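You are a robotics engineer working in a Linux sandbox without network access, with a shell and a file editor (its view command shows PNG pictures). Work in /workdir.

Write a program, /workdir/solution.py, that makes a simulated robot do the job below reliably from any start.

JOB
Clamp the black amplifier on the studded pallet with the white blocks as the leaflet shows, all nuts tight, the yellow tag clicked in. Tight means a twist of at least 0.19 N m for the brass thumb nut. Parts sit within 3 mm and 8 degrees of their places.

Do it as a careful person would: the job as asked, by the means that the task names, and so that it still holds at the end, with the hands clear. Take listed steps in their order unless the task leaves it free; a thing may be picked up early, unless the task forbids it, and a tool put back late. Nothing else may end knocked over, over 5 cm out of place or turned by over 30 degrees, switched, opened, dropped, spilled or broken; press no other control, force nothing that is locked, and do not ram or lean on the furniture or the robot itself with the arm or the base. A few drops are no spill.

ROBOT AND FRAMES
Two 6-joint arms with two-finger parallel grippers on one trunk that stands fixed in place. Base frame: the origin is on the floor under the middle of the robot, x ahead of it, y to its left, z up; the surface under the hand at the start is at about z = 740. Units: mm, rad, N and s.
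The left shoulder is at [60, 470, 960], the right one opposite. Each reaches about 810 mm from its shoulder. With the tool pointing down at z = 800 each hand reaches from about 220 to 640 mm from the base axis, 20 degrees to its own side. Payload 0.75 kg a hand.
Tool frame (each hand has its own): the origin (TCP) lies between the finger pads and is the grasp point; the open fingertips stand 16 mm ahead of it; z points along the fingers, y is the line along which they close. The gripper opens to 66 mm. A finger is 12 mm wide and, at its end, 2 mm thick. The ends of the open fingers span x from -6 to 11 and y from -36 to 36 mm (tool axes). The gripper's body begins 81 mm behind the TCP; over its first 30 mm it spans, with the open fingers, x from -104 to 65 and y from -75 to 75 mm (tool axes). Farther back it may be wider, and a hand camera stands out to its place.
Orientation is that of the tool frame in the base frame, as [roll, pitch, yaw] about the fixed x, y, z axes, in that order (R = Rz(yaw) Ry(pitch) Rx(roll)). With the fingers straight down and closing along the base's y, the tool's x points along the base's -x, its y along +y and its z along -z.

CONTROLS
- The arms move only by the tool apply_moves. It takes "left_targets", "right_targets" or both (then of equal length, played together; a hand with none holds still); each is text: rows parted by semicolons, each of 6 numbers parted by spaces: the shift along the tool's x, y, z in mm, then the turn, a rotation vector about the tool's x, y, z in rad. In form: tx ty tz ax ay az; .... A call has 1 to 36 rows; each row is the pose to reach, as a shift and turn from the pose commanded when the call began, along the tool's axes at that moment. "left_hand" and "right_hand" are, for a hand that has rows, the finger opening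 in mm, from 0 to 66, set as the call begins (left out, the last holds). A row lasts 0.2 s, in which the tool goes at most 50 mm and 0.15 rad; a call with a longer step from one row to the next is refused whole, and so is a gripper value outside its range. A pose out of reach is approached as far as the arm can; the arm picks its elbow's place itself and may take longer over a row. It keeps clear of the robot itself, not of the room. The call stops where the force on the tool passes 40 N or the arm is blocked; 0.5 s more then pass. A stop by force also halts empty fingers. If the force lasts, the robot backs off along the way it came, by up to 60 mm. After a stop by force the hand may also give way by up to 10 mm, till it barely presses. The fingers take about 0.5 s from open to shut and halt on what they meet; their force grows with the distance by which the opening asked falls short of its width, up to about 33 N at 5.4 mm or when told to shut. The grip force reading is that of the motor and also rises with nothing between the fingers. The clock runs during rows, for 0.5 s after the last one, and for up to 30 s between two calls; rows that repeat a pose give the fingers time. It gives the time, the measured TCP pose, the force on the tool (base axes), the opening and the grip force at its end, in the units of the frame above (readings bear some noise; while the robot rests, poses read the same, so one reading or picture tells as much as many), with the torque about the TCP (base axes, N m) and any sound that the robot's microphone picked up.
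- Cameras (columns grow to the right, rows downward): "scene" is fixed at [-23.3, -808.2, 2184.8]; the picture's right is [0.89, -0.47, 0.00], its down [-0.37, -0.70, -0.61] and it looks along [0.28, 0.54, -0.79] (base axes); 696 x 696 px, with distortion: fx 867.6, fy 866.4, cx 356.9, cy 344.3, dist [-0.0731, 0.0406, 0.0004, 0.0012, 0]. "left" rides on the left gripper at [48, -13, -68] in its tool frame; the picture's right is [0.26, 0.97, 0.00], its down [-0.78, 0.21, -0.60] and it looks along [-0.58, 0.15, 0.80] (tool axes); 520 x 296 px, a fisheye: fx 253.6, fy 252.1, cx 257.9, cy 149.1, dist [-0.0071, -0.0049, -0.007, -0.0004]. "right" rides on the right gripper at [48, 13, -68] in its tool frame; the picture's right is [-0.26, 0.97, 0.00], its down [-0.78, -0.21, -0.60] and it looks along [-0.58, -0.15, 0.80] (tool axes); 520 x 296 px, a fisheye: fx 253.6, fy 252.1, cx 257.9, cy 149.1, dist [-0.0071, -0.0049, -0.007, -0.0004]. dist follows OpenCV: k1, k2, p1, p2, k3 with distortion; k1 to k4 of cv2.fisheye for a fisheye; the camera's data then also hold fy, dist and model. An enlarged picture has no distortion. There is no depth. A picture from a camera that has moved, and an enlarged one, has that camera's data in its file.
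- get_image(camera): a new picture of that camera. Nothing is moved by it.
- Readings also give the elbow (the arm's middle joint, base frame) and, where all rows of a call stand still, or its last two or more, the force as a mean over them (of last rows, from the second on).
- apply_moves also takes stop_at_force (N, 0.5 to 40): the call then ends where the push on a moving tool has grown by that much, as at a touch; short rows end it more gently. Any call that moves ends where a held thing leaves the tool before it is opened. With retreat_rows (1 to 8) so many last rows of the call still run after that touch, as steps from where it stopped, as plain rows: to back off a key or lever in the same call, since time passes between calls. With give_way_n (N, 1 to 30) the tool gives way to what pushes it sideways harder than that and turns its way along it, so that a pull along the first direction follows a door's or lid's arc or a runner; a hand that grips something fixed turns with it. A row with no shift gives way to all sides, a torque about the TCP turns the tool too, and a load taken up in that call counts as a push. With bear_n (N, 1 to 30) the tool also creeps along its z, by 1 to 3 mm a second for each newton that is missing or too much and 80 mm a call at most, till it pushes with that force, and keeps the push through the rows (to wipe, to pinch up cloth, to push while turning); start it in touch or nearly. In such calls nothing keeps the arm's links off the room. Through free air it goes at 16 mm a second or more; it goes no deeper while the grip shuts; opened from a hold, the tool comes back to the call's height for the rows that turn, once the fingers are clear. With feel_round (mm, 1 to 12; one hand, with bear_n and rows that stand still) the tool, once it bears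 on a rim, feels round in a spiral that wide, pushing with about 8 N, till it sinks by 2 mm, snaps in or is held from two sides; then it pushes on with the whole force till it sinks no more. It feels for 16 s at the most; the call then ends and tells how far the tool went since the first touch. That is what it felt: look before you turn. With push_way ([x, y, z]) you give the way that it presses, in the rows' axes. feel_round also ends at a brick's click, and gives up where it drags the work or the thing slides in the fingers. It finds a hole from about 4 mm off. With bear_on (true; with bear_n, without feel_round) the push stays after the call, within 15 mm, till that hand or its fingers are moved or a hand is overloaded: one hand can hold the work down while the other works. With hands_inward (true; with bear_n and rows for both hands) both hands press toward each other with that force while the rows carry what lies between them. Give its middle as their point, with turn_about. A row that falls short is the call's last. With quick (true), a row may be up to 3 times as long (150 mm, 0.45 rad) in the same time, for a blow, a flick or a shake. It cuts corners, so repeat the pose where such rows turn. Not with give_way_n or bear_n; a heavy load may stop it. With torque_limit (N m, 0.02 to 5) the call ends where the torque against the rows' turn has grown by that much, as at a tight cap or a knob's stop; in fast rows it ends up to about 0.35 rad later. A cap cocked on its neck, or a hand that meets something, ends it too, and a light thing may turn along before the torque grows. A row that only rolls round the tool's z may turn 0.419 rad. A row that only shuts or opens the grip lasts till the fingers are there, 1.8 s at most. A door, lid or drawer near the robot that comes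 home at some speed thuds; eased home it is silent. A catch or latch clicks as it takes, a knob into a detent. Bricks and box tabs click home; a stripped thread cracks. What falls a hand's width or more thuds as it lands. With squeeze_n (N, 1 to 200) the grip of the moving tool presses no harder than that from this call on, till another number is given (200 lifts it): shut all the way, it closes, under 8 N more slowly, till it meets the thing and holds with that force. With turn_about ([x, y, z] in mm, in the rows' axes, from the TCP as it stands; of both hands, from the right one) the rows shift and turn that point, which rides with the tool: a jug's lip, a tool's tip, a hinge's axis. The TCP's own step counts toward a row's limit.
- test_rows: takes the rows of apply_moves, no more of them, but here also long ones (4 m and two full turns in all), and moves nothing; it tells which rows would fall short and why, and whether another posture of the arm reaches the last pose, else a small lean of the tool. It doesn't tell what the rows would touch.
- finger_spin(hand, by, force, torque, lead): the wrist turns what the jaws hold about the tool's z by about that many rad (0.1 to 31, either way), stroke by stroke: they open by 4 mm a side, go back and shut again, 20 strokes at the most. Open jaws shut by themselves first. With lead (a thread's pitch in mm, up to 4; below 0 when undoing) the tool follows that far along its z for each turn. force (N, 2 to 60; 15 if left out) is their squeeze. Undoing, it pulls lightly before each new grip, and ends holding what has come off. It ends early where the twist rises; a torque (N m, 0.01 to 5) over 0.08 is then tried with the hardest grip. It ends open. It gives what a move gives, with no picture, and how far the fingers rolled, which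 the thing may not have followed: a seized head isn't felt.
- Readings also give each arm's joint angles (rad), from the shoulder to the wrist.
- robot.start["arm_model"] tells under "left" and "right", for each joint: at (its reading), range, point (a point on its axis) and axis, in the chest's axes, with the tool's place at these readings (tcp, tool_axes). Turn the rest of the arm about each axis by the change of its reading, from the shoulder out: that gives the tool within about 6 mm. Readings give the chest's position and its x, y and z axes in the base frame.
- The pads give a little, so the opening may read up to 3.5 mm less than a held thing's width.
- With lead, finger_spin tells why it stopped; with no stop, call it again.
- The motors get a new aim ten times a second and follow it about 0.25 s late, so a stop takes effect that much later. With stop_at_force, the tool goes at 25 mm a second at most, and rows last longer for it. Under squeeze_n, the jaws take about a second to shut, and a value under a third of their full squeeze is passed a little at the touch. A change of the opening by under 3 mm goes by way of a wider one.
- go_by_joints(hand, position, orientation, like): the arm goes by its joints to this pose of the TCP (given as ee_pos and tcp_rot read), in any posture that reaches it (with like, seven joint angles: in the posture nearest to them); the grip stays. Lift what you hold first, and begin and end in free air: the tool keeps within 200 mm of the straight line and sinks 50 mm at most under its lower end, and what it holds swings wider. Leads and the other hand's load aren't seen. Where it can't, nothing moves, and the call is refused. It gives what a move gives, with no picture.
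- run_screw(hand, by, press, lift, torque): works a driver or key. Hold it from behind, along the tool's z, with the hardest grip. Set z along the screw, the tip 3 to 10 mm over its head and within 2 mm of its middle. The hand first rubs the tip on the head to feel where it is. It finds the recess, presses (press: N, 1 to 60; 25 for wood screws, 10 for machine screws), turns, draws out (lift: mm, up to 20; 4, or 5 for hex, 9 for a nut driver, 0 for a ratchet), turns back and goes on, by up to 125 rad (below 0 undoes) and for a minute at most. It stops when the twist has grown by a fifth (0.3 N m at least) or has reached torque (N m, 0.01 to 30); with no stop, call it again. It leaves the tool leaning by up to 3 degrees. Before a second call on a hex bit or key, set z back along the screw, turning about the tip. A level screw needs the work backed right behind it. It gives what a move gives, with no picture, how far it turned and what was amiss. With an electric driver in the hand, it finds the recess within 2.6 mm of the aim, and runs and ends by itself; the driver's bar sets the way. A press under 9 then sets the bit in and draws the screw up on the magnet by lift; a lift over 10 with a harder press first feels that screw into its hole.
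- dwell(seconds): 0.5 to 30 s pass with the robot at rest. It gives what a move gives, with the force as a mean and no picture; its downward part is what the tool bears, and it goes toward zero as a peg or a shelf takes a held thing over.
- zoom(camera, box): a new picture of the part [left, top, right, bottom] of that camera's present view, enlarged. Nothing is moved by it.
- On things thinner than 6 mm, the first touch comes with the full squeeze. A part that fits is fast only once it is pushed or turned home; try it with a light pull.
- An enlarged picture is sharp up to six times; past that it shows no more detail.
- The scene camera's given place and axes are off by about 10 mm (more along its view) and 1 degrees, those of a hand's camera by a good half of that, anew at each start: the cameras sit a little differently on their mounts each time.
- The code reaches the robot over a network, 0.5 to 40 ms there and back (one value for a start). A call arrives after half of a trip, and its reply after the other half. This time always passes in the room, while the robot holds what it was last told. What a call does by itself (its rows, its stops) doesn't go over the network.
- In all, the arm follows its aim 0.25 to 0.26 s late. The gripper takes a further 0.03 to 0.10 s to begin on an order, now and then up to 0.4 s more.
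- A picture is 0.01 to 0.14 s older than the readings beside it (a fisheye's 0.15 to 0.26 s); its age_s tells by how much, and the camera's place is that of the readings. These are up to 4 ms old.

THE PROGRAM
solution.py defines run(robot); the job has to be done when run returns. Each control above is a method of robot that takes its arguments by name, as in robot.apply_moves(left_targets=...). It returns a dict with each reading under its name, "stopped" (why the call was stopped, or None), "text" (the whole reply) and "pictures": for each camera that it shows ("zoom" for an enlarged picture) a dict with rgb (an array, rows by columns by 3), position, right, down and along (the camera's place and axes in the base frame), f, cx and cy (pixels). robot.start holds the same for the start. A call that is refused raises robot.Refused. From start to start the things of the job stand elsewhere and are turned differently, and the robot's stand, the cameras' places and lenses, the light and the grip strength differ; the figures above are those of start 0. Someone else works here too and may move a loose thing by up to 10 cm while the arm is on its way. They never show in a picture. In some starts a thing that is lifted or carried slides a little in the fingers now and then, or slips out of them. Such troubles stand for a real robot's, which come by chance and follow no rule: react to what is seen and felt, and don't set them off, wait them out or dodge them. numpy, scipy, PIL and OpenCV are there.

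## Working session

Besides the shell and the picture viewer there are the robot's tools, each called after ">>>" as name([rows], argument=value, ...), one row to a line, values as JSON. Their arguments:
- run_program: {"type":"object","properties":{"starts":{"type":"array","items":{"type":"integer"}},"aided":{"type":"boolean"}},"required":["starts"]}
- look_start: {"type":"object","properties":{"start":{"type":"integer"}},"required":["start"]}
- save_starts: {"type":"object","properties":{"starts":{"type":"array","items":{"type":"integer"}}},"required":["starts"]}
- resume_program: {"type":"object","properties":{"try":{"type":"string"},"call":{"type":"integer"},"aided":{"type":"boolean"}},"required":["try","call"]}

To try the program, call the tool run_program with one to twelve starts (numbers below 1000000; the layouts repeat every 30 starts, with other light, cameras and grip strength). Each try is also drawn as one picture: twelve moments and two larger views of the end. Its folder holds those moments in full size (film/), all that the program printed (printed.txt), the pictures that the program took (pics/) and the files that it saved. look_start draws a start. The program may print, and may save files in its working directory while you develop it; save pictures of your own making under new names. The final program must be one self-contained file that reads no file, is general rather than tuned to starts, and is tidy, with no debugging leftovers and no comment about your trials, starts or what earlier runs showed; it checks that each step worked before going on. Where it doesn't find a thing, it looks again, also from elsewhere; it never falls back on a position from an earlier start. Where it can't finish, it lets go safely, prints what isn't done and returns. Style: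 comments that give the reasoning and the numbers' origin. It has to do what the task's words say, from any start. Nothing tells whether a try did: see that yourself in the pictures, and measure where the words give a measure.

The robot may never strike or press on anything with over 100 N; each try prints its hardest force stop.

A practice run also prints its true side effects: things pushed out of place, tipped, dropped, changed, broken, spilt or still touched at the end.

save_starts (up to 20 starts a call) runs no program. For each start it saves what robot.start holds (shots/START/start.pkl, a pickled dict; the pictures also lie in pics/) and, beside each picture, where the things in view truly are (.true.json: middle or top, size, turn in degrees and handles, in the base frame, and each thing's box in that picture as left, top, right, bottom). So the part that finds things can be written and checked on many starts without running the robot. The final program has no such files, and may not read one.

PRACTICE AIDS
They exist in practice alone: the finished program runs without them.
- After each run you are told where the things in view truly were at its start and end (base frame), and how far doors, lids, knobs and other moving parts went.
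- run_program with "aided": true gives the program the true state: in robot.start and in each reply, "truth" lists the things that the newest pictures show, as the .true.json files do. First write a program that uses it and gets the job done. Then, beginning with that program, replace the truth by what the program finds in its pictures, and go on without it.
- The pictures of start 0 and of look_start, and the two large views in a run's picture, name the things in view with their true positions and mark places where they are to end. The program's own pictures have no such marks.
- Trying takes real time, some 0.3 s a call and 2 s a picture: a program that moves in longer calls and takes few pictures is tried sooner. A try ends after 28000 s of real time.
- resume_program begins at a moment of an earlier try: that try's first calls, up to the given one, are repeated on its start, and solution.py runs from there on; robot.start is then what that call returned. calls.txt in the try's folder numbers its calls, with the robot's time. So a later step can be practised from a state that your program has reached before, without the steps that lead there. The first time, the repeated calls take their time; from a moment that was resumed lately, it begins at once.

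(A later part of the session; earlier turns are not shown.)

>>> run_program(starts=[234,235,236,237,238,239,240,241,242,243,244,254])

```text
start 234: the program ran to its end; ended at 1524 s after 831 calls; force stops 0; side effects: none; picture: runs/041_start234/film.png
truly, at the start (base frame, mm): studded pallet middle [398.0, 23.0, 762.0], turned -90.0 degrees; blue rest middle [280.0, 226.0, 749.0], turned 5.0 degrees; blue rest middle [588.0, 283.0, 749.0], turned -23.0 degrees; black amplifier middle [434.0, 283.0, 754.0], turned 74.0 degrees; white clamp block middle [422.0, -185.0, 749.0], turned -97.0 degrees; white clamp block middle [271.0, -301.0, 749.0], turned -136.0 degrees; white clamp block middle [632.0, -313.0, 749.0], turned -118.0 degrees; white clamp block middle [585.0, -199.0, 749.0], turned 133.0 degrees; brass thumb nut middle [437.0, -248.0, 754.0], turned 104.0 degrees; brass thumb nut middle [490.0, -234.0, 754.0], turned -110.0 degrees; brass thumb nut middle [497.0, -291.0, 754.0], turned -117.0 degrees; brass thumb nut middle [390.0, -317.0, 754.0], turned 1.0 degrees; yellow code tag middle [619.0, -55.0, 748.0], turned -112.0 degrees
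truly, at the end (base frame, mm): studded pallet middle [376.0, 6.0, 762.0], turned -93.0 degrees; blue rest middle [372.0, -55.0, 761.0], turned -93.0 degrees; blue rest middle [380.0, 81.0, 761.0], turned 87.0 degrees; black amplifier middle [376.0, 14.0, 775.0], turned -93.0 degrees; white clamp block middle [417.0, -31.0, 761.0], turned 87.0 degrees; white clamp block middle [422.0, 53.0, 761.0], turned 86.0 degrees; white clamp block middle [334.0, 57.0, 761.0], turned -93.0 degrees; white clamp block middle [330.0, -26.0, 761.0], turned -93.0 degrees; brass thumb nut middle [329.0, 58.0, 784.0], turned 110.0 degrees; brass thumb nut middle [325.0, -26.0, 784.0], turned -97.0 degrees; brass thumb nut middle [423.0, -32.0, 784.0], turned -136.0 degrees; brass thumb nut middle [428.0, 52.0, 784.0], turned 39.0 degrees; yellow code tag middle [292.0, -90.0, 760.0], turned 156.0 degrees; box of nitrile gloves middle [621.0, -570.0, 1064.0], turned -90.0 degrees
Trouble: a white block isn't where it was
Done.

start 235: the program ran to its end; ended at 1448 s after 814 calls; force stops 0; side effects: none; picture: runs/041_start235/film.png
truly, at the start (base frame, mm): studded pallet middle [403.0, -17.0, 762.0], turned -90.0 degrees; blue rest middle [411.0, 246.0, 749.0], turned -83.0 degrees; blue rest middle [305.0, 213.0, 749.0], turned 116.0 degrees; black amplifier middle [587.0, 211.0, 754.0], turned 15.0 degrees; white clamp block middle [452.0, -337.0, 749.0], turned -85.0 degrees; white clamp block middle [542.0, -371.0, 749.0], turned -176.0 degrees; white clamp block middle [473.0, -404.0, 749.0], turned -103.0 degrees; white clamp block middle [622.0, -183.0, 749.0], turned 59.0 degrees; brass thumb nut middle [644.0, -84.0, 754.0], turned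 72.0 degrees; brass thumb nut middle [732.0, -368.0, 754.0], turned -5.0 degrees; brass thumb nut middle [366.0, -213.0, 754.0], turned -122.0 degrees; brass thumb nut middle [393.0, -390.0, 754.0], turned -51.0 degrees; yellow code tag middle [476.0, 304.0, 748.0], turned 5.0 degrees
truly, at the end (base frame, mm): studded pallet middle [381.0, -2.0, 762.0], turned -90.0 degrees; blue rest middle [381.0, -63.0, 761.0], turned -90.0 degrees; blue rest middle [381.0, 73.0, 761.0], turned 90.0 degrees; black amplifier middle [381.0, 6.0, 775.0], turned -90.0 degrees; white clamp block middle [337.0, -37.0, 761.0], turned -90.0 degrees; white clamp block middle [425.0, -37.0, 761.0], turned 91.0 degrees; white clamp block middle [425.0, 47.0, 761.0], turned 90.0 degrees; white clamp block middle [337.0, 47.0, 761.0], turned -90.0 degrees; brass thumb nut middle [332.0, 47.0, 784.0], turned -46.0 degrees; brass thumb nut middle [430.0, 47.0, 784.0], turned 38.0 degrees; brass thumb nut middle [332.0, -37.0, 784.0], turned -110.0 degrees; brass thumb nut middle [430.0, -37.0, 784.0], turned -40.0 degrees; yellow code tag middle [303.0, -103.0, 760.0], turned -84.0 degrees
Done.

start 236: the program ran to its end; ended at 1374 s after 765 calls; force stops 0; side effects: none; picture: runs/041_start236/film.png
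truly, at the start (base frame, mm): studded pallet middle [366.0, -3.0, 762.0], turned -91.0 degrees; blue rest middle [301.0, 245.0, 749.0], turned 130.0 degrees; blue rest middle [313.0, 362.0, 749.0], turned -108.0 degrees; black amplifier middle [505.0, 215.0, 754.0], turned 1.0 degrees; white clamp block middle [441.0, -193.0, 749.0], turned -174.0 degrees; white clamp block middle [576.0, -184.0, 749.0], turned 126.0 degrees; white clamp block middle [565.0, -278.0, 749.0], turned 127.0 degrees; white clamp block middle [410.0, -273.0, 749.0], turned 135.0 degrees; brass thumb nut middle [581.0, -51.0, 754.0], turned -37.0 degrees; brass thumb nut middle [312.0, -276.0, 754.0], turned 10.0 degrees; brass thumb nut middle [578.0, 58.0, 754.0], turned -163.0 degrees; brass thumb nut middle [608.0, -347.0, 754.0], turned -30.0 degrees; yellow code tag middle [514.0, 307.0, 748.0], turned -129.0 degrees; leaflet middle [750.0, -81.0, 873.0], turned -85.0 degrees
truly, at the end (base frame, mm): studded pallet middle [361.0, -13.0, 762.0], turned -93.0 degrees; blue rest middle [366.0, 62.0, 761.0], turned 86.0 degrees; blue rest middle [358.0, -74.0, 761.0], turned -93.0 degrees; black amplifier middle [362.0, -5.0, 775.0], turned -93.0 degrees; white clamp block middle [321.0, 38.0, 761.0], turned -93.0 degrees; white clamp block middle [408.0, 33.0, 761.0], turned 88.0 degrees; white clamp block middle [316.0, -45.0, 761.0], turned -93.0 degrees; white clamp block middle [403.0, -50.0, 761.0], turned 87.0 degrees; brass thumb nut middle [413.0, 33.0, 784.0], turned -41.0 degrees; brass thumb nut middle [310.0, -46.0, 784.0], turned -1.0 degrees; brass thumb nut middle [409.0, -51.0, 784.0], turned 158.0 degrees; brass thumb nut middle [315.0, 38.0, 784.0], turned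 -39.0 degrees; yellow code tag middle [278.0, -110.0, 760.0], turned -57.0 degrees; box of nitrile gloves middle [621.0, -570.0, 1064.0], turned -90.0 degrees
Done.

start 237: the program ran to its end; ended at 1529 s after 840 calls; force stops 0; side effects: none; picture: runs/041_start237/film.png
truly, at the start (base frame, mm): studded pallet middle [385.0, -97.0, 762.0], turned -89.0 degrees; blue rest middle [287.0, 208.0, 749.0], turned 34.0 degrees; blue rest middle [368.0, 194.0, 749.0], turned -17.0 degrees; black amplifier middle [463.0, 172.0, 754.0], turned -92.0 degrees; white clamp block middle [337.0, -295.0, 749.0], turned -62.0 degrees; white clamp block middle [322.0, -434.0, 749.0], turned 66.0 degrees; white clamp block middle [594.0, -189.0, 749.0], turned 179.0 degrees; white clamp block middle [587.0, -332.0, 749.0], turned -131.0 degrees; brass thumb nut middle [314.0, -365.0, 754.0], turned 165.0 degrees; brass thumb nut middle [517.0, -342.0, 754.0], turned -139.0 degrees; brass thumb nut middle [526.0, -280.0, 754.0], turned -14.0 degrees; brass thumb nut middle [590.0, -137.0, 754.0], turned 154.0 degrees; yellow code tag middle [599.0, 192.0, 748.0], turned 161.0 degrees; leaflet middle [763.0, -156.0, 873.0], turned -89.0 degrees
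truly, at the end (base frame, mm): studded pallet middle [371.0, -116.0, 762.0], turned -89.0 degrees; blue rest middle [372.0, -177.0, 761.0], turned -89.0 degrees; blue rest middle [370.0, -41.0, 761.0], turned 91.0 degrees; black amplifier middle [371.0, -109.0, 775.0], turned -89.0 degrees; white clamp block middle [328.0, -151.0, 761.0], turned -89.0 degrees; white clamp block middle [328.0, -67.0, 761.0], turned -89.0 degrees; white clamp block middle [415.0, -67.0, 761.0], turned 91.0 degrees; brass thumb nut middle [322.0, -68.0, 784.0], turned -176.0 degrees; brass thumb nut middle [420.0, -67.0, 784.0], turned -126.0 degrees; brass thumb nut middle [421.0, -151.0, 784.0], turned -67.0 degrees; brass thumb nut middle [323.0, -152.0, 784.0], turned 150.0 degrees; yellow code tag middle [295.0, -218.0, 760.0], turned -110.0 degrees
Trouble: the right arm was stopped: stopped in row 7 (right hand): the held thing left the tool; the commanded pose is now the measured one
Trouble: the left arm was stopped: stopped in row 9 (left hand): the held thing left the tool; the commanded pose is now the measured one
Done.

start 238: the program ran to its end; ended at 1511 s after 842 calls; force stops 0; side effects: none; picture: runs/041_start238/film.png
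truly, at the start (base frame, mm): studded pallet middle [454.0, -5.0, 762.0], turned -102.0 degrees; blue rest middle [381.0, 310.0, 749.0], turned 39.0 degrees; blue rest middle [289.0, 224.0, 749.0], turned -52.0 degrees; black amplifier middle [510.0, 277.0, 754.0], turned -109.0 degrees; white clamp block middle [268.0, -223.0, 749.0], turned -58.0 degrees; white clamp block middle [526.0, -236.0, 749.0], turned -99.0 degrees; white clamp block middle [358.0, -227.0, 749.0], turned -49.0 degrees; white clamp block middle [453.0, -272.0, 749.0], turned 179.0 degrees; brass thumb nut middle [282.0, -293.0, 754.0], turned -15.0 degrees; brass thumb nut middle [452.0, -345.0, 754.0], turned -139.0 degrees; brass thumb nut middle [470.0, -217.0, 754.0], turned 102.0 degrees; brass thumb nut middle [291.0, -348.0, 754.0], turned -99.0 degrees; yellow code tag middle [366.0, 228.0, 748.0], turned 76.0 degrees; leaflet middle [753.0, -64.0, 873.0], turned -94.0 degrees
truly, at the end (base frame, mm): studded pallet middle [431.0, 9.0, 762.0], turned -101.0 degrees; blue rest middle [446.0, 83.0, 761.0], turned 79.0 degrees; blue rest middle [420.0, -51.0, 761.0], turned -100.0 degrees; black amplifier middle [433.0, 16.0, 775.0], turned -101.0 degrees; white clamp block middle [398.0, 65.0, 761.0], turned -101.0 degrees; white clamp block middle [483.0, 48.0, 761.0], turned 79.0 degrees; white clamp block middle [382.0, -17.0, 761.0], turned -101.0 degrees; white clamp block middle [468.0, -34.0, 761.0], turned 80.0 degrees; brass thumb nut middle [392.0, 66.0, 784.0], turned -120.0 degrees; brass thumb nut middle [489.0, 47.0, 784.0], turned 66.0 degrees; brass thumb nut middle [376.0, -16.0, 784.0], turned 88.0 degrees; brass thumb nut middle [473.0, -35.0, 784.0],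 turned -103.0 degrees; yellow code tag middle [335.0, -76.0, 760.0], turned 94.0 degrees; box of nitrile gloves middle [621.0, -570.0, 1064.0], turned -90.0 degrees
Done.

start 239: the program ran to its end; ended at 1528 s after 846 calls; force stops 0; side effects: none; picture: runs/041_start239/film.png
truly, at the start (base frame, mm): studded pallet middle [382.0, 100.0, 762.0], turned -90.0 degrees; blue rest middle [315.0, 427.0, 749.0], turned 114.0 degrees; blue rest middle [298.0, 327.0, 749.0], turned -87.0 degrees; black amplifier middle [460.0, 375.0, 754.0], turned -90.0 degrees; white clamp block middle [287.0, -163.0, 749.0], turned -177.0 degrees; white clamp block middle [561.0, -86.0, 749.0], turned -130.0 degrees; white clamp block middle [564.0, -162.0, 749.0], turned -34.0 degrees; white clamp block middle [484.0, -224.0, 749.0], turned 0.0 degrees; brass thumb nut middle [425.0, -134.0, 754.0], turned -174.0 degrees; brass thumb nut middle [277.0, -218.0, 754.0], turned 99.0 degrees; brass thumb nut middle [493.0, -99.0, 754.0], turned 117.0 degrees; brass thumb nut middle [567.0, 86.0, 754.0], turned -148.0 degrees; yellow code tag middle [668.0, 332.0, 748.0], turned 135.0 degrees; leaflet middle [713.0, -16.0, 873.0], turned -91.0 degrees
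truly, at the end (base frame, mm): studded pallet middle [372.0, 115.0, 762.0], turned -91.0 degrees; blue rest middle [373.0, 190.0, 761.0], turned 90.0 degrees; blue rest middle [372.0, 53.0, 761.0], turned -91.0 degrees; black amplifier middle [373.0, 121.0, 775.0], turned -90.0 degrees; white clamp block middle [329.0, 163.0, 761.0], turned -90.0 degrees; white clamp block middle [416.0, 79.0, 761.0], turned 90.0 degrees; white clamp block middle [328.0, 80.0, 761.0], turned -90.0 degrees; white clamp block middle [417.0, 163.0, 761.0], turned 90.0 degrees; brass thumb nut middle [323.0, 80.0, 784.0], turned 151.0 degrees; brass thumb nut middle [324.0, 164.0, 784.0], turned 83.0 degrees; brass thumb nut middle [421.0, 79.0, 784.0], turned 117.0 degrees; brass thumb nut middle [422.0, 163.0, 784.0], turned 177.0 degrees; yellow code tag middle [293.0, 14.0, 760.0], turned 90.0 degrees; box of nitrile gloves middle [621.0, -470.0, 1064.0], turned -90.0 degrees
Done.

start 240: the program ran to its end; ended at 1479 s after 800 calls; force stops 0; side effects: none; picture: runs/041_start240/film.png
truly, at the start (base frame, mm): studded pallet middle [381.0, 101.0, 762.0], turned -95.0 degrees; blue rest middle [304.0, 427.0, 749.0], turned 52.0 degrees; blue rest middle [297.0, 347.0, 749.0], turned 70.0 degrees; black amplifier middle [532.0, 381.0, 754.0], turned 125.0 degrees; white clamp block middle [338.0, -147.0, 749.0], turned -123.0 degrees; white clamp block middle [570.0, -121.0, 749.0], turned -110.0 degrees; white clamp block middle [400.0, -217.0, 749.0], turned -141.0 degrees; white clamp block middle [595.0, -189.0, 749.0], turned 53.0 degrees; brass thumb nut middle [408.0, -144.0, 754.0], turned -15.0 degrees; brass thumb nut middle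 [469.0, -143.0, 754.0], turned 78.0 degrees; brass thumb nut middle [572.0, 17.0, 754.0], turned 95.0 degrees; brass thumb nut middle [598.0, -56.0, 754.0], turned -140.0 degrees; yellow code tag middle [585.0, 144.0, 748.0], turned 136.0 degrees
truly, at the end (base frame, mm): studded pallet middle [370.0, 108.0, 762.0], turned -97.0 degrees; blue rest middle [363.0, 47.0, 761.0], turned -97.0 degrees; blue rest middle [380.0, 183.0, 761.0], turned 83.0 degrees; black amplifier middle [372.0, 115.0, 775.0], turned -97.0 degrees; white clamp block middle [420.0, 151.0, 761.0], turned 84.0 degrees; white clamp block middle [410.0, 68.0, 761.0], turned 84.0 degrees; white clamp block middle [322.0, 78.0, 761.0], turned -97.0 degrees; white clamp block middle [334.0, 163.0, 761.0], turned -97.0 degrees; brass thumb nut middle [415.0, 67.0, 784.0], turned -11.0 degrees; brass thumb nut middle [317.0, 79.0, 784.0], turned 68.0 degrees; brass thumb nut middle [425.0, 150.0, 784.0], turned 75.0 degrees; brass thumb nut middle [328.0, 163.0, 784.0], turned -116.0 degrees; yellow code tag middle [280.0, 18.0, 760.0], turned -53.0 degrees; box of nitrile gloves middle [621.0, -470.0, 1064.0], turned -90.0 degrees
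Trouble: a blue rest isn't where it was
Trouble: the thumb nut doesn't go into its place
Done.

start 241: the program ran to its end; ended at 1472 s after 798 calls; force stops 0; side effects: none; picture: runs/041_start241/film.png
truly, at the start (base frame, mm): studded pallet middle [400.0, 17.0, 762.0], turned -89.0 degrees; blue rest middle [289.0, 312.0, 749.0], turned 111.0 degrees; blue rest middle [363.0, 231.0, 749.0], turned 66.0 degrees; black amplifier middle [490.0, 273.0, 754.0], turned -107.0 degrees; white clamp block middle [556.0, -236.0, 749.0], turned -41.0 degrees; white clamp block middle [385.0, -180.0, 749.0], turned -1.0 degrees; white clamp block middle [355.0, -245.0, 749.0], turned 85.0 degrees; white clamp block middle [282.0, -172.0, 749.0], turned 67.0 degrees; brass thumb nut middle [491.0, -286.0, 754.0], turned 30.0 degrees; brass thumb nut middle [502.0, -190.0, 754.0], turned -91.0 degrees; brass thumb nut middle [607.0, -111.0, 754.0], turned -155.0 degrees; brass thumb nut middle [603.0, -339.0, 754.0], turned 108.0 degrees; yellow code tag middle [608.0, 85.0, 748.0], turned -24.0 degrees; leaflet middle [752.0, 66.0, 873.0], turned -90.0 degrees
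truly, at the end (base frame, mm): studded pallet middle [375.0, 3.0, 762.0], turned -89.0 degrees; blue rest middle [377.0, -59.0, 761.0], turned -88.0 degrees; blue rest middle [374.0, 78.0, 761.0], turned 91.0 degrees; black amplifier middle [376.0, 10.0, 775.0], turned -89.0 degrees; white clamp block middle [332.0, -34.0, 761.0], turned -89.0 degrees; white clamp block middle [331.0, 51.0, 761.0], turned -90.0 degrees; white clamp block middle [420.0, -31.0, 761.0], turned 91.0 degrees; white clamp block middle [418.0, 52.0, 761.0], turned 91.0 degrees; brass thumb nut middle [327.0, -34.0, 784.0], turned 54.0 degrees; brass thumb nut middle [325.0, 50.0, 784.0], turned -81.0 degrees; brass thumb nut middle [423.0, 53.0, 784.0], turned -145.0 degrees; brass thumb nut middle [425.0, -31.0, 784.0], turned 89.0 degrees; yellow code tag middle [299.0, -100.0, 760.0], turned -110.0 degrees; box of nitrile gloves middle [621.0, -570.0, 1064.0], turned -90.0 degrees
Trouble: a blue rest isn't where it was
Done.

start 242: the program ran to its end; ended at 1343 s after 743 calls; force stops 0; side effects: none; picture: runs/041_start242/film.png
truly, at the start (base frame, mm): studded pallet middle [397.0, -7.0, 762.0], turned -90.0 degrees; blue rest middle [292.0, 278.0, 749.0], turned 146.0 degrees; blue rest middle [317.0, 181.0, 749.0], turned 102.0 degrees; black amplifier middle [466.0, 308.0, 754.0], turned 42.0 degrees; white clamp block middle [453.0, -276.0, 749.0], turned 169.0 degrees; white clamp block middle [346.0, -223.0, 749.0], turned 97.0 degrees; white clamp block middle [583.0, -273.0, 749.0], turned -134.0 degrees; white clamp block middle [292.0, -251.0, 749.0], turned -12.0 degrees; brass thumb nut middle [403.0, -338.0, 754.0], turned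 143.0 degrees; brass thumb nut middle [525.0, -195.0, 754.0], turned -129.0 degrees; brass thumb nut middle [661.0, -261.0, 754.0], turned -133.0 degrees; brass thumb nut middle [464.0, -204.0, 754.0], turned 133.0 degrees; yellow code tag middle [578.0, 117.0, 748.0], turned 179.0 degrees
truly, at the end (base frame, mm): studded pallet middle [383.0, -12.0, 762.0], turned -92.0 degrees; blue rest middle [381.0, -74.0, 761.0], turned -92.0 degrees; blue rest middle [385.0, 63.0, 761.0], turned 88.0 degrees; black amplifier middle [383.0, -5.0, 775.0], turned -91.0 degrees; white clamp block middle [341.0, 38.0, 761.0], turned -92.0 degrees; white clamp block middle [425.0, -49.0, 761.0], turned 89.0 degrees; white clamp block middle [339.0, -46.0, 761.0], turned -91.0 degrees; white clamp block middle [428.0, 36.0, 761.0], turned 88.0 degrees; brass thumb nut middle [335.0, 38.0, 784.0], turned 15.0 degrees; brass thumb nut middle [333.0, -46.0, 784.0], turned -127.0 degrees; brass thumb nut middle [434.0, 35.0, 784.0], turned 147.0 degrees; brass thumb nut middle [431.0, -49.0, 784.0], turned 126.0 degrees; yellow code tag middle [303.0, -112.0, 760.0], turned 132.0 degrees; box of nitrile gloves middle [621.0, -570.0, 1064.0], turned -90.0 degrees
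Trouble: a black amplifier isn't where it was
Done.

start 243: the program ran to its end; ended at 1357 s after 759 calls; force stops 0; side effects: none; picture: runs/041_start243/film.png
truly, at the start (base frame, mm): studded pallet middle [360.0, -116.0, 762.0], turned -90.0 degrees; blue rest middle [309.0, 214.0, 749.0], turned 138.0 degrees; blue rest middle [303.0, 105.0, 749.0], turned -133.0 degrees; black amplifier middle [449.0, 144.0, 754.0], turned -170.0 degrees; white clamp block middle [488.0, -316.0, 749.0], turned 122.0 degrees; white clamp block middle [423.0, -363.0, 749.0], turned -137.0 degrees; white clamp block middle [569.0, -333.0, 749.0], turned 156.0 degrees; white clamp block middle [477.0, -443.0, 749.0], turned 160.0 degrees; brass thumb nut middle [320.0, -353.0, 754.0], turned -149.0 degrees; brass thumb nut middle [269.0, -327.0, 754.0], turned -96.0 degrees; brass thumb nut middle [578.0, -230.0, 754.0], turned 57.0 degrees; brass thumb nut middle [546.0, -134.0, 754.0], turned -128.0 degrees; yellow code tag middle [610.0, -132.0, 748.0], turned 7.0 degrees; box of nitrile gloves middle [621.0, -670.0, 1064.0], turned -90.0 degrees; leaflet middle [761.0, -92.0, 873.0], turned -91.0 degrees
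truly, at the end (base frame, mm): studded pallet middle [349.0, -129.0, 762.0], turned -91.0 degrees; blue rest middle [348.0, -190.0, 761.0], turned -91.0 degrees; blue rest middle [350.0, -54.0, 761.0], turned 89.0 degrees; black amplifier middle [349.0, -122.0, 775.0], turned -91.0 degrees; white clamp block middle [393.0, -165.0, 761.0], turned 89.0 degrees; white clamp block middle [394.0, -80.0, 761.0], turned 89.0 degrees; white clamp block middle [305.0, -80.0, 761.0], turned -90.0 degrees; white clamp block middle [306.0, -164.0, 761.0], turned -91.0 degrees; brass thumb nut middle [301.0, -80.0, 784.0], turned -140.0 degrees; brass thumb nut middle [399.0, -81.0, 784.0], turned 109.0 degrees; brass thumb nut middle [398.0, -165.0, 784.0], turned 50.0 degrees; brass thumb nut middle [300.0, -164.0, 784.0], turned 179.0 degrees; yellow code tag middle [270.0, -230.0, 760.0], turned 156.0 degrees
Trouble: a white block isn't where it was
Trouble: the right arm was stopped: stopped in row 1 (right hand): the held thing left the tool; the commanded pose is now the measured one
Done.

start 244: the program ran to its end; ended at 1458 s after 816 calls; force stops 0; side effects: none; picture: runs/041_start244/film.png
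truly, at the start (base frame, mm): studded pallet middle [431.0, -106.0, 762.0], turned -1.0 degrees; blue rest middle [482.0, 231.0, 749.0], turned -20.0 degrees; blue rest middle [371.0, 117.0, 749.0], turned 89.0 degrees; black amplifier middle [519.0, 112.0, 754.0], turned -167.0 degrees; white clamp block middle [620.0, -335.0, 749.0], turned -179.0 degrees; white clamp block middle [360.0, -395.0, 749.0], turned -73.0 degrees; white clamp block middle [422.0, -289.0, 749.0], turned 2.0 degrees; white clamp block middle [352.0, -311.0, 749.0], turned -76.0 degrees; brass thumb nut middle [545.0, -363.0, 754.0], turned 15.0 degrees; brass thumb nut middle [419.0, -369.0, 754.0], turned -138.0 degrees; brass thumb nut middle [618.0, -238.0, 754.0], turned 129.0 degrees; brass thumb nut middle [427.0, -424.0, 754.0], turned 24.0 degrees; yellow code tag middle [572.0, 208.0, 748.0], turned -130.0 degrees
truly, at the end (base frame, mm): studded pallet middle [422.0, -117.0, 762.0], turned -2.0 degrees; blue rest middle [347.0, -115.0, 761.0], turned 178.0 degrees; blue rest middle [483.0, -119.0, 761.0], turned -2.0 degrees; black amplifier middle [415.0, -116.0, 775.0], turned -2.0 degrees; white clamp block middle [375.0, -72.0, 761.0], turned 178.0 degrees; white clamp block middle [372.0, -160.0, 761.0], turned -2.0 degrees; white clamp block middle [458.0, -74.0, 761.0], turned 178.0 degrees; white clamp block middle [455.0, -162.0, 761.0], turned -1.0 degrees; brass thumb nut middle [459.0, -69.0, 784.0], turned -35.0 degrees; brass thumb nut middle [372.0, -165.0, 784.0], turned -145.0 degrees; brass thumb nut middle [456.0, -168.0, 784.0], turned 92.0 degrees; brass thumb nut middle [375.0, -67.0, 784.0], turned -25.0 degrees; yellow code tag middle [521.0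, -198.0, 760.0], turned -163.0 degrees
Done.

start 254: the program ran to its end; ended at 1480 s after 859 calls; force stops 0; side effects: none; picture: runs/041_start254/film.png
truly, at the start (base frame, mm): studded pallet middle [414.0, -64.0, 762.0], turned -88.0 degrees; blue rest middle [491.0, 128.0, 749.0], turned -92.0 degrees; blue rest middle [353.0, 208.0, 749.0], turned -21.0 degrees; black amplifier middle [674.0, 179.0, 754.0], turned -173.0 degrees; white clamp block middle [573.0, -429.0, 749.0], turned -158.0 degrees; white clamp block middle [401.0, -426.0, 749.0], turned -99.0 degrees; white clamp block middle [656.0, -164.0, 749.0], turned 109.0 degrees; white clamp block middle [378.0, -337.0, 749.0], turned 101.0 degrees; brass thumb nut middle [486.0, -365.0, 754.0], turned 108.0 degrees; brass thumb nut middle [391.0, -260.0, 754.0], turned -113.0 degrees; brass thumb nut middle [544.0, -339.0, 754.0], turned -154.0 degrees; brass thumb nut middle [630.0, -17.0, 754.0], turned 3.0 degrees; yellow code tag middle [387.0, 126.0, 748.0], turned 19.0 degrees
truly, at the end (base frame, mm): studded pallet middle [407.0, -68.0, 762.0], turned -90.0 degrees; blue rest middle [407.0, -129.0, 761.0], turned -90.0 degrees; blue rest middle [407.0, 8.0, 761.0], turned 90.0 degrees; black amplifier middle [407.0, -60.0, 775.0], turned -90.0 degrees; white clamp block middle [451.0, -19.0, 761.0], turned 90.0 degrees; white clamp block middle [364.0, -103.0, 761.0], turned -90.0 degrees; white clamp block middle [450.0, -102.0, 761.0], turned 90.0 degrees; brass thumb nut middle [456.0, -102.0, 784.0], turned 118.0 degrees; brass thumb nut middle [358.0, -103.0, 784.0], turned -117.0 degrees; brass thumb nut middle [456.0, -18.0, 784.0],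 turned 56.0 degrees; yellow code tag middle [329.0, -169.0, 760.0], turned -87.0 degrees
Done.
```

View /workdir/runs/041_start254/film.png

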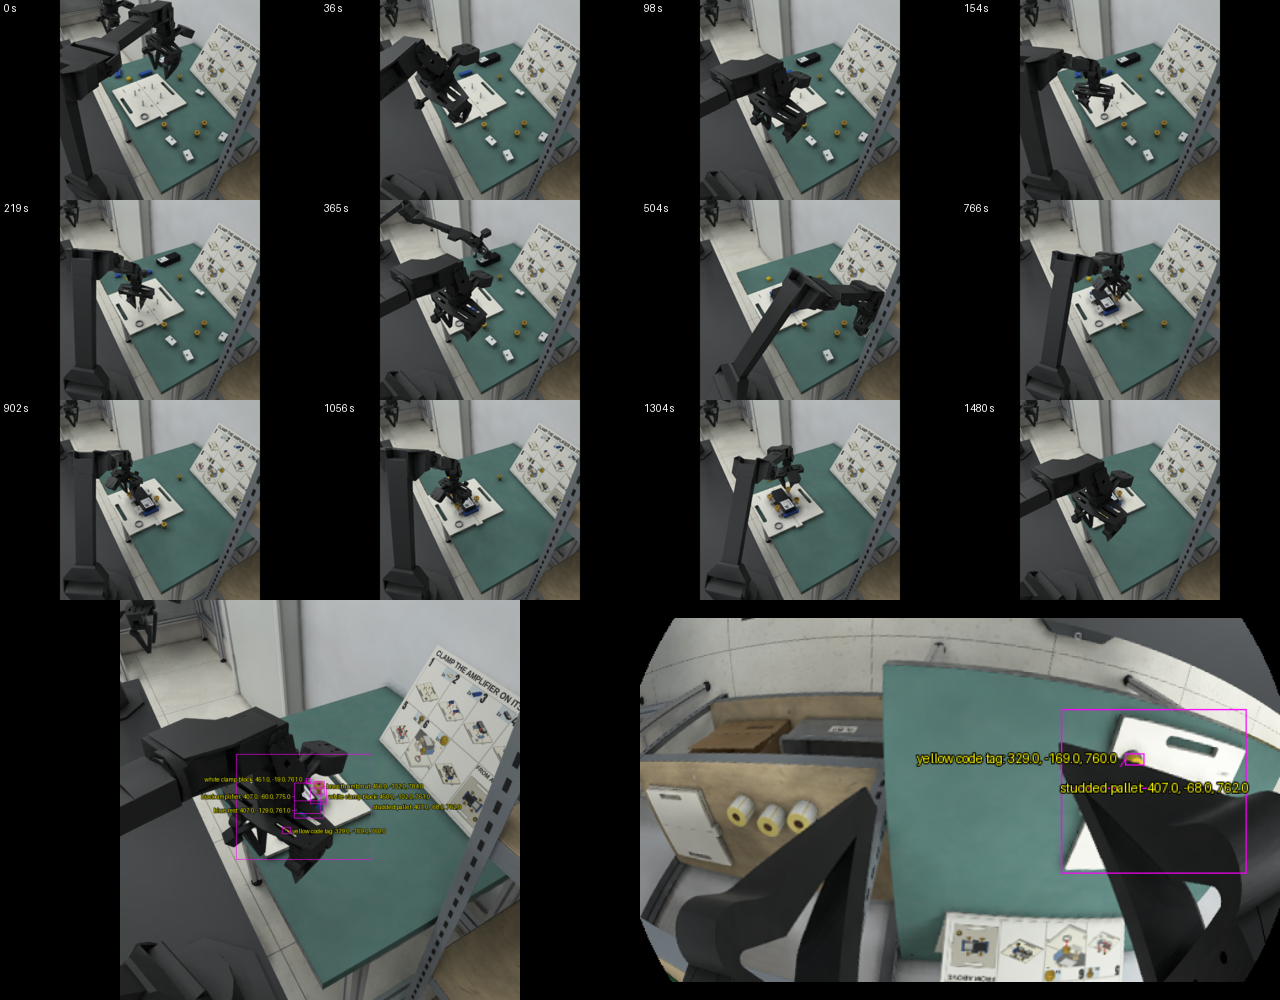

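```bash
cd /workdir; ls runs/041_start254 runs/041_start254/film; ls runs/041_start254/pics | tail -8; ls runs/041_start237/pics | tail; cat /tmp/far0.txt | cut -c1-200 | grep -c ' ok '; grep FAIL /tmp/far0.txt | cut -c1-220; tail -3 /tmp/far0.txt | cut -c1-200
```

```text
runs/041_start254:
calls.txt
film
film.png
pics
printed.txt
solution.py

runs/041_start254/film:
00_0s.png
01_36s.png
02_98s.png
03_154s.png
04_219s.png
05_365s.png
06_504s.png
07_766s.png
08_902s.png
09_1056s.png
10_1304s.png
11_1480s.png
882_right.json
882_right.png
904_right.json
904_right.png
906_right.json
906_right.png
918_right.json
918_right.png
876_left.json
876_left.png
881_right.json
881_right.png
883_right.json
883_right.png
891_right.json
891_right.png
899_right.json
899_right.png
25
1356 11 white block [ 696. -240.] r 676 leaf 90 ok bR30/30 1s
1395 6 yellow tag [633.  71.] r 699 leaf 39 ok tL38/38> tR0/0 1s
1418 23 white block [ 752. -406.] r 695 leaf 124 ok TUG[-49, -1] !!no grasp gets at a white blo TUG[-42, 24] !!no grasp gets at a white blo ~bR15/15> bR8/8 6s
```

```bash
cd /workdir; python - <<'E'
import cv2,glob,numpy as np
ims=[]
for r in ('041_start254','041_start237'):
    fs=sorted(glob.glob(f'runs/{r}/pics/*.png'),key=lambda f:int(f.split('/')[-1].split('_')[0]))
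    print(len(fs),fs[-4:])
    for f in fs[-4:]:
        im=cv2.imread(f); ims.append(cv2.resize(im,(780,444),interpolation=cv2.INTER_CUBIC))
cv2.imwrite('dev/a.png',np.vstack([np.hstack(ims[i:i+2]) for i in range(0,8,2)]))
E
```

```text
159 ['runs/041_start254/pics/882_right.png', 'runs/041_start254/pics/904_right.png', 'runs/041_start254/pics/906_right.png', 'runs/041_start254/pics/918_right.png']
165 ['runs/041_start237/pics/881_right.png', 'runs/041_start237/pics/883_right.png', 'runs/041_start237/pics/891_right.png', 'runs/041_start237/pics/899_right.png']
```

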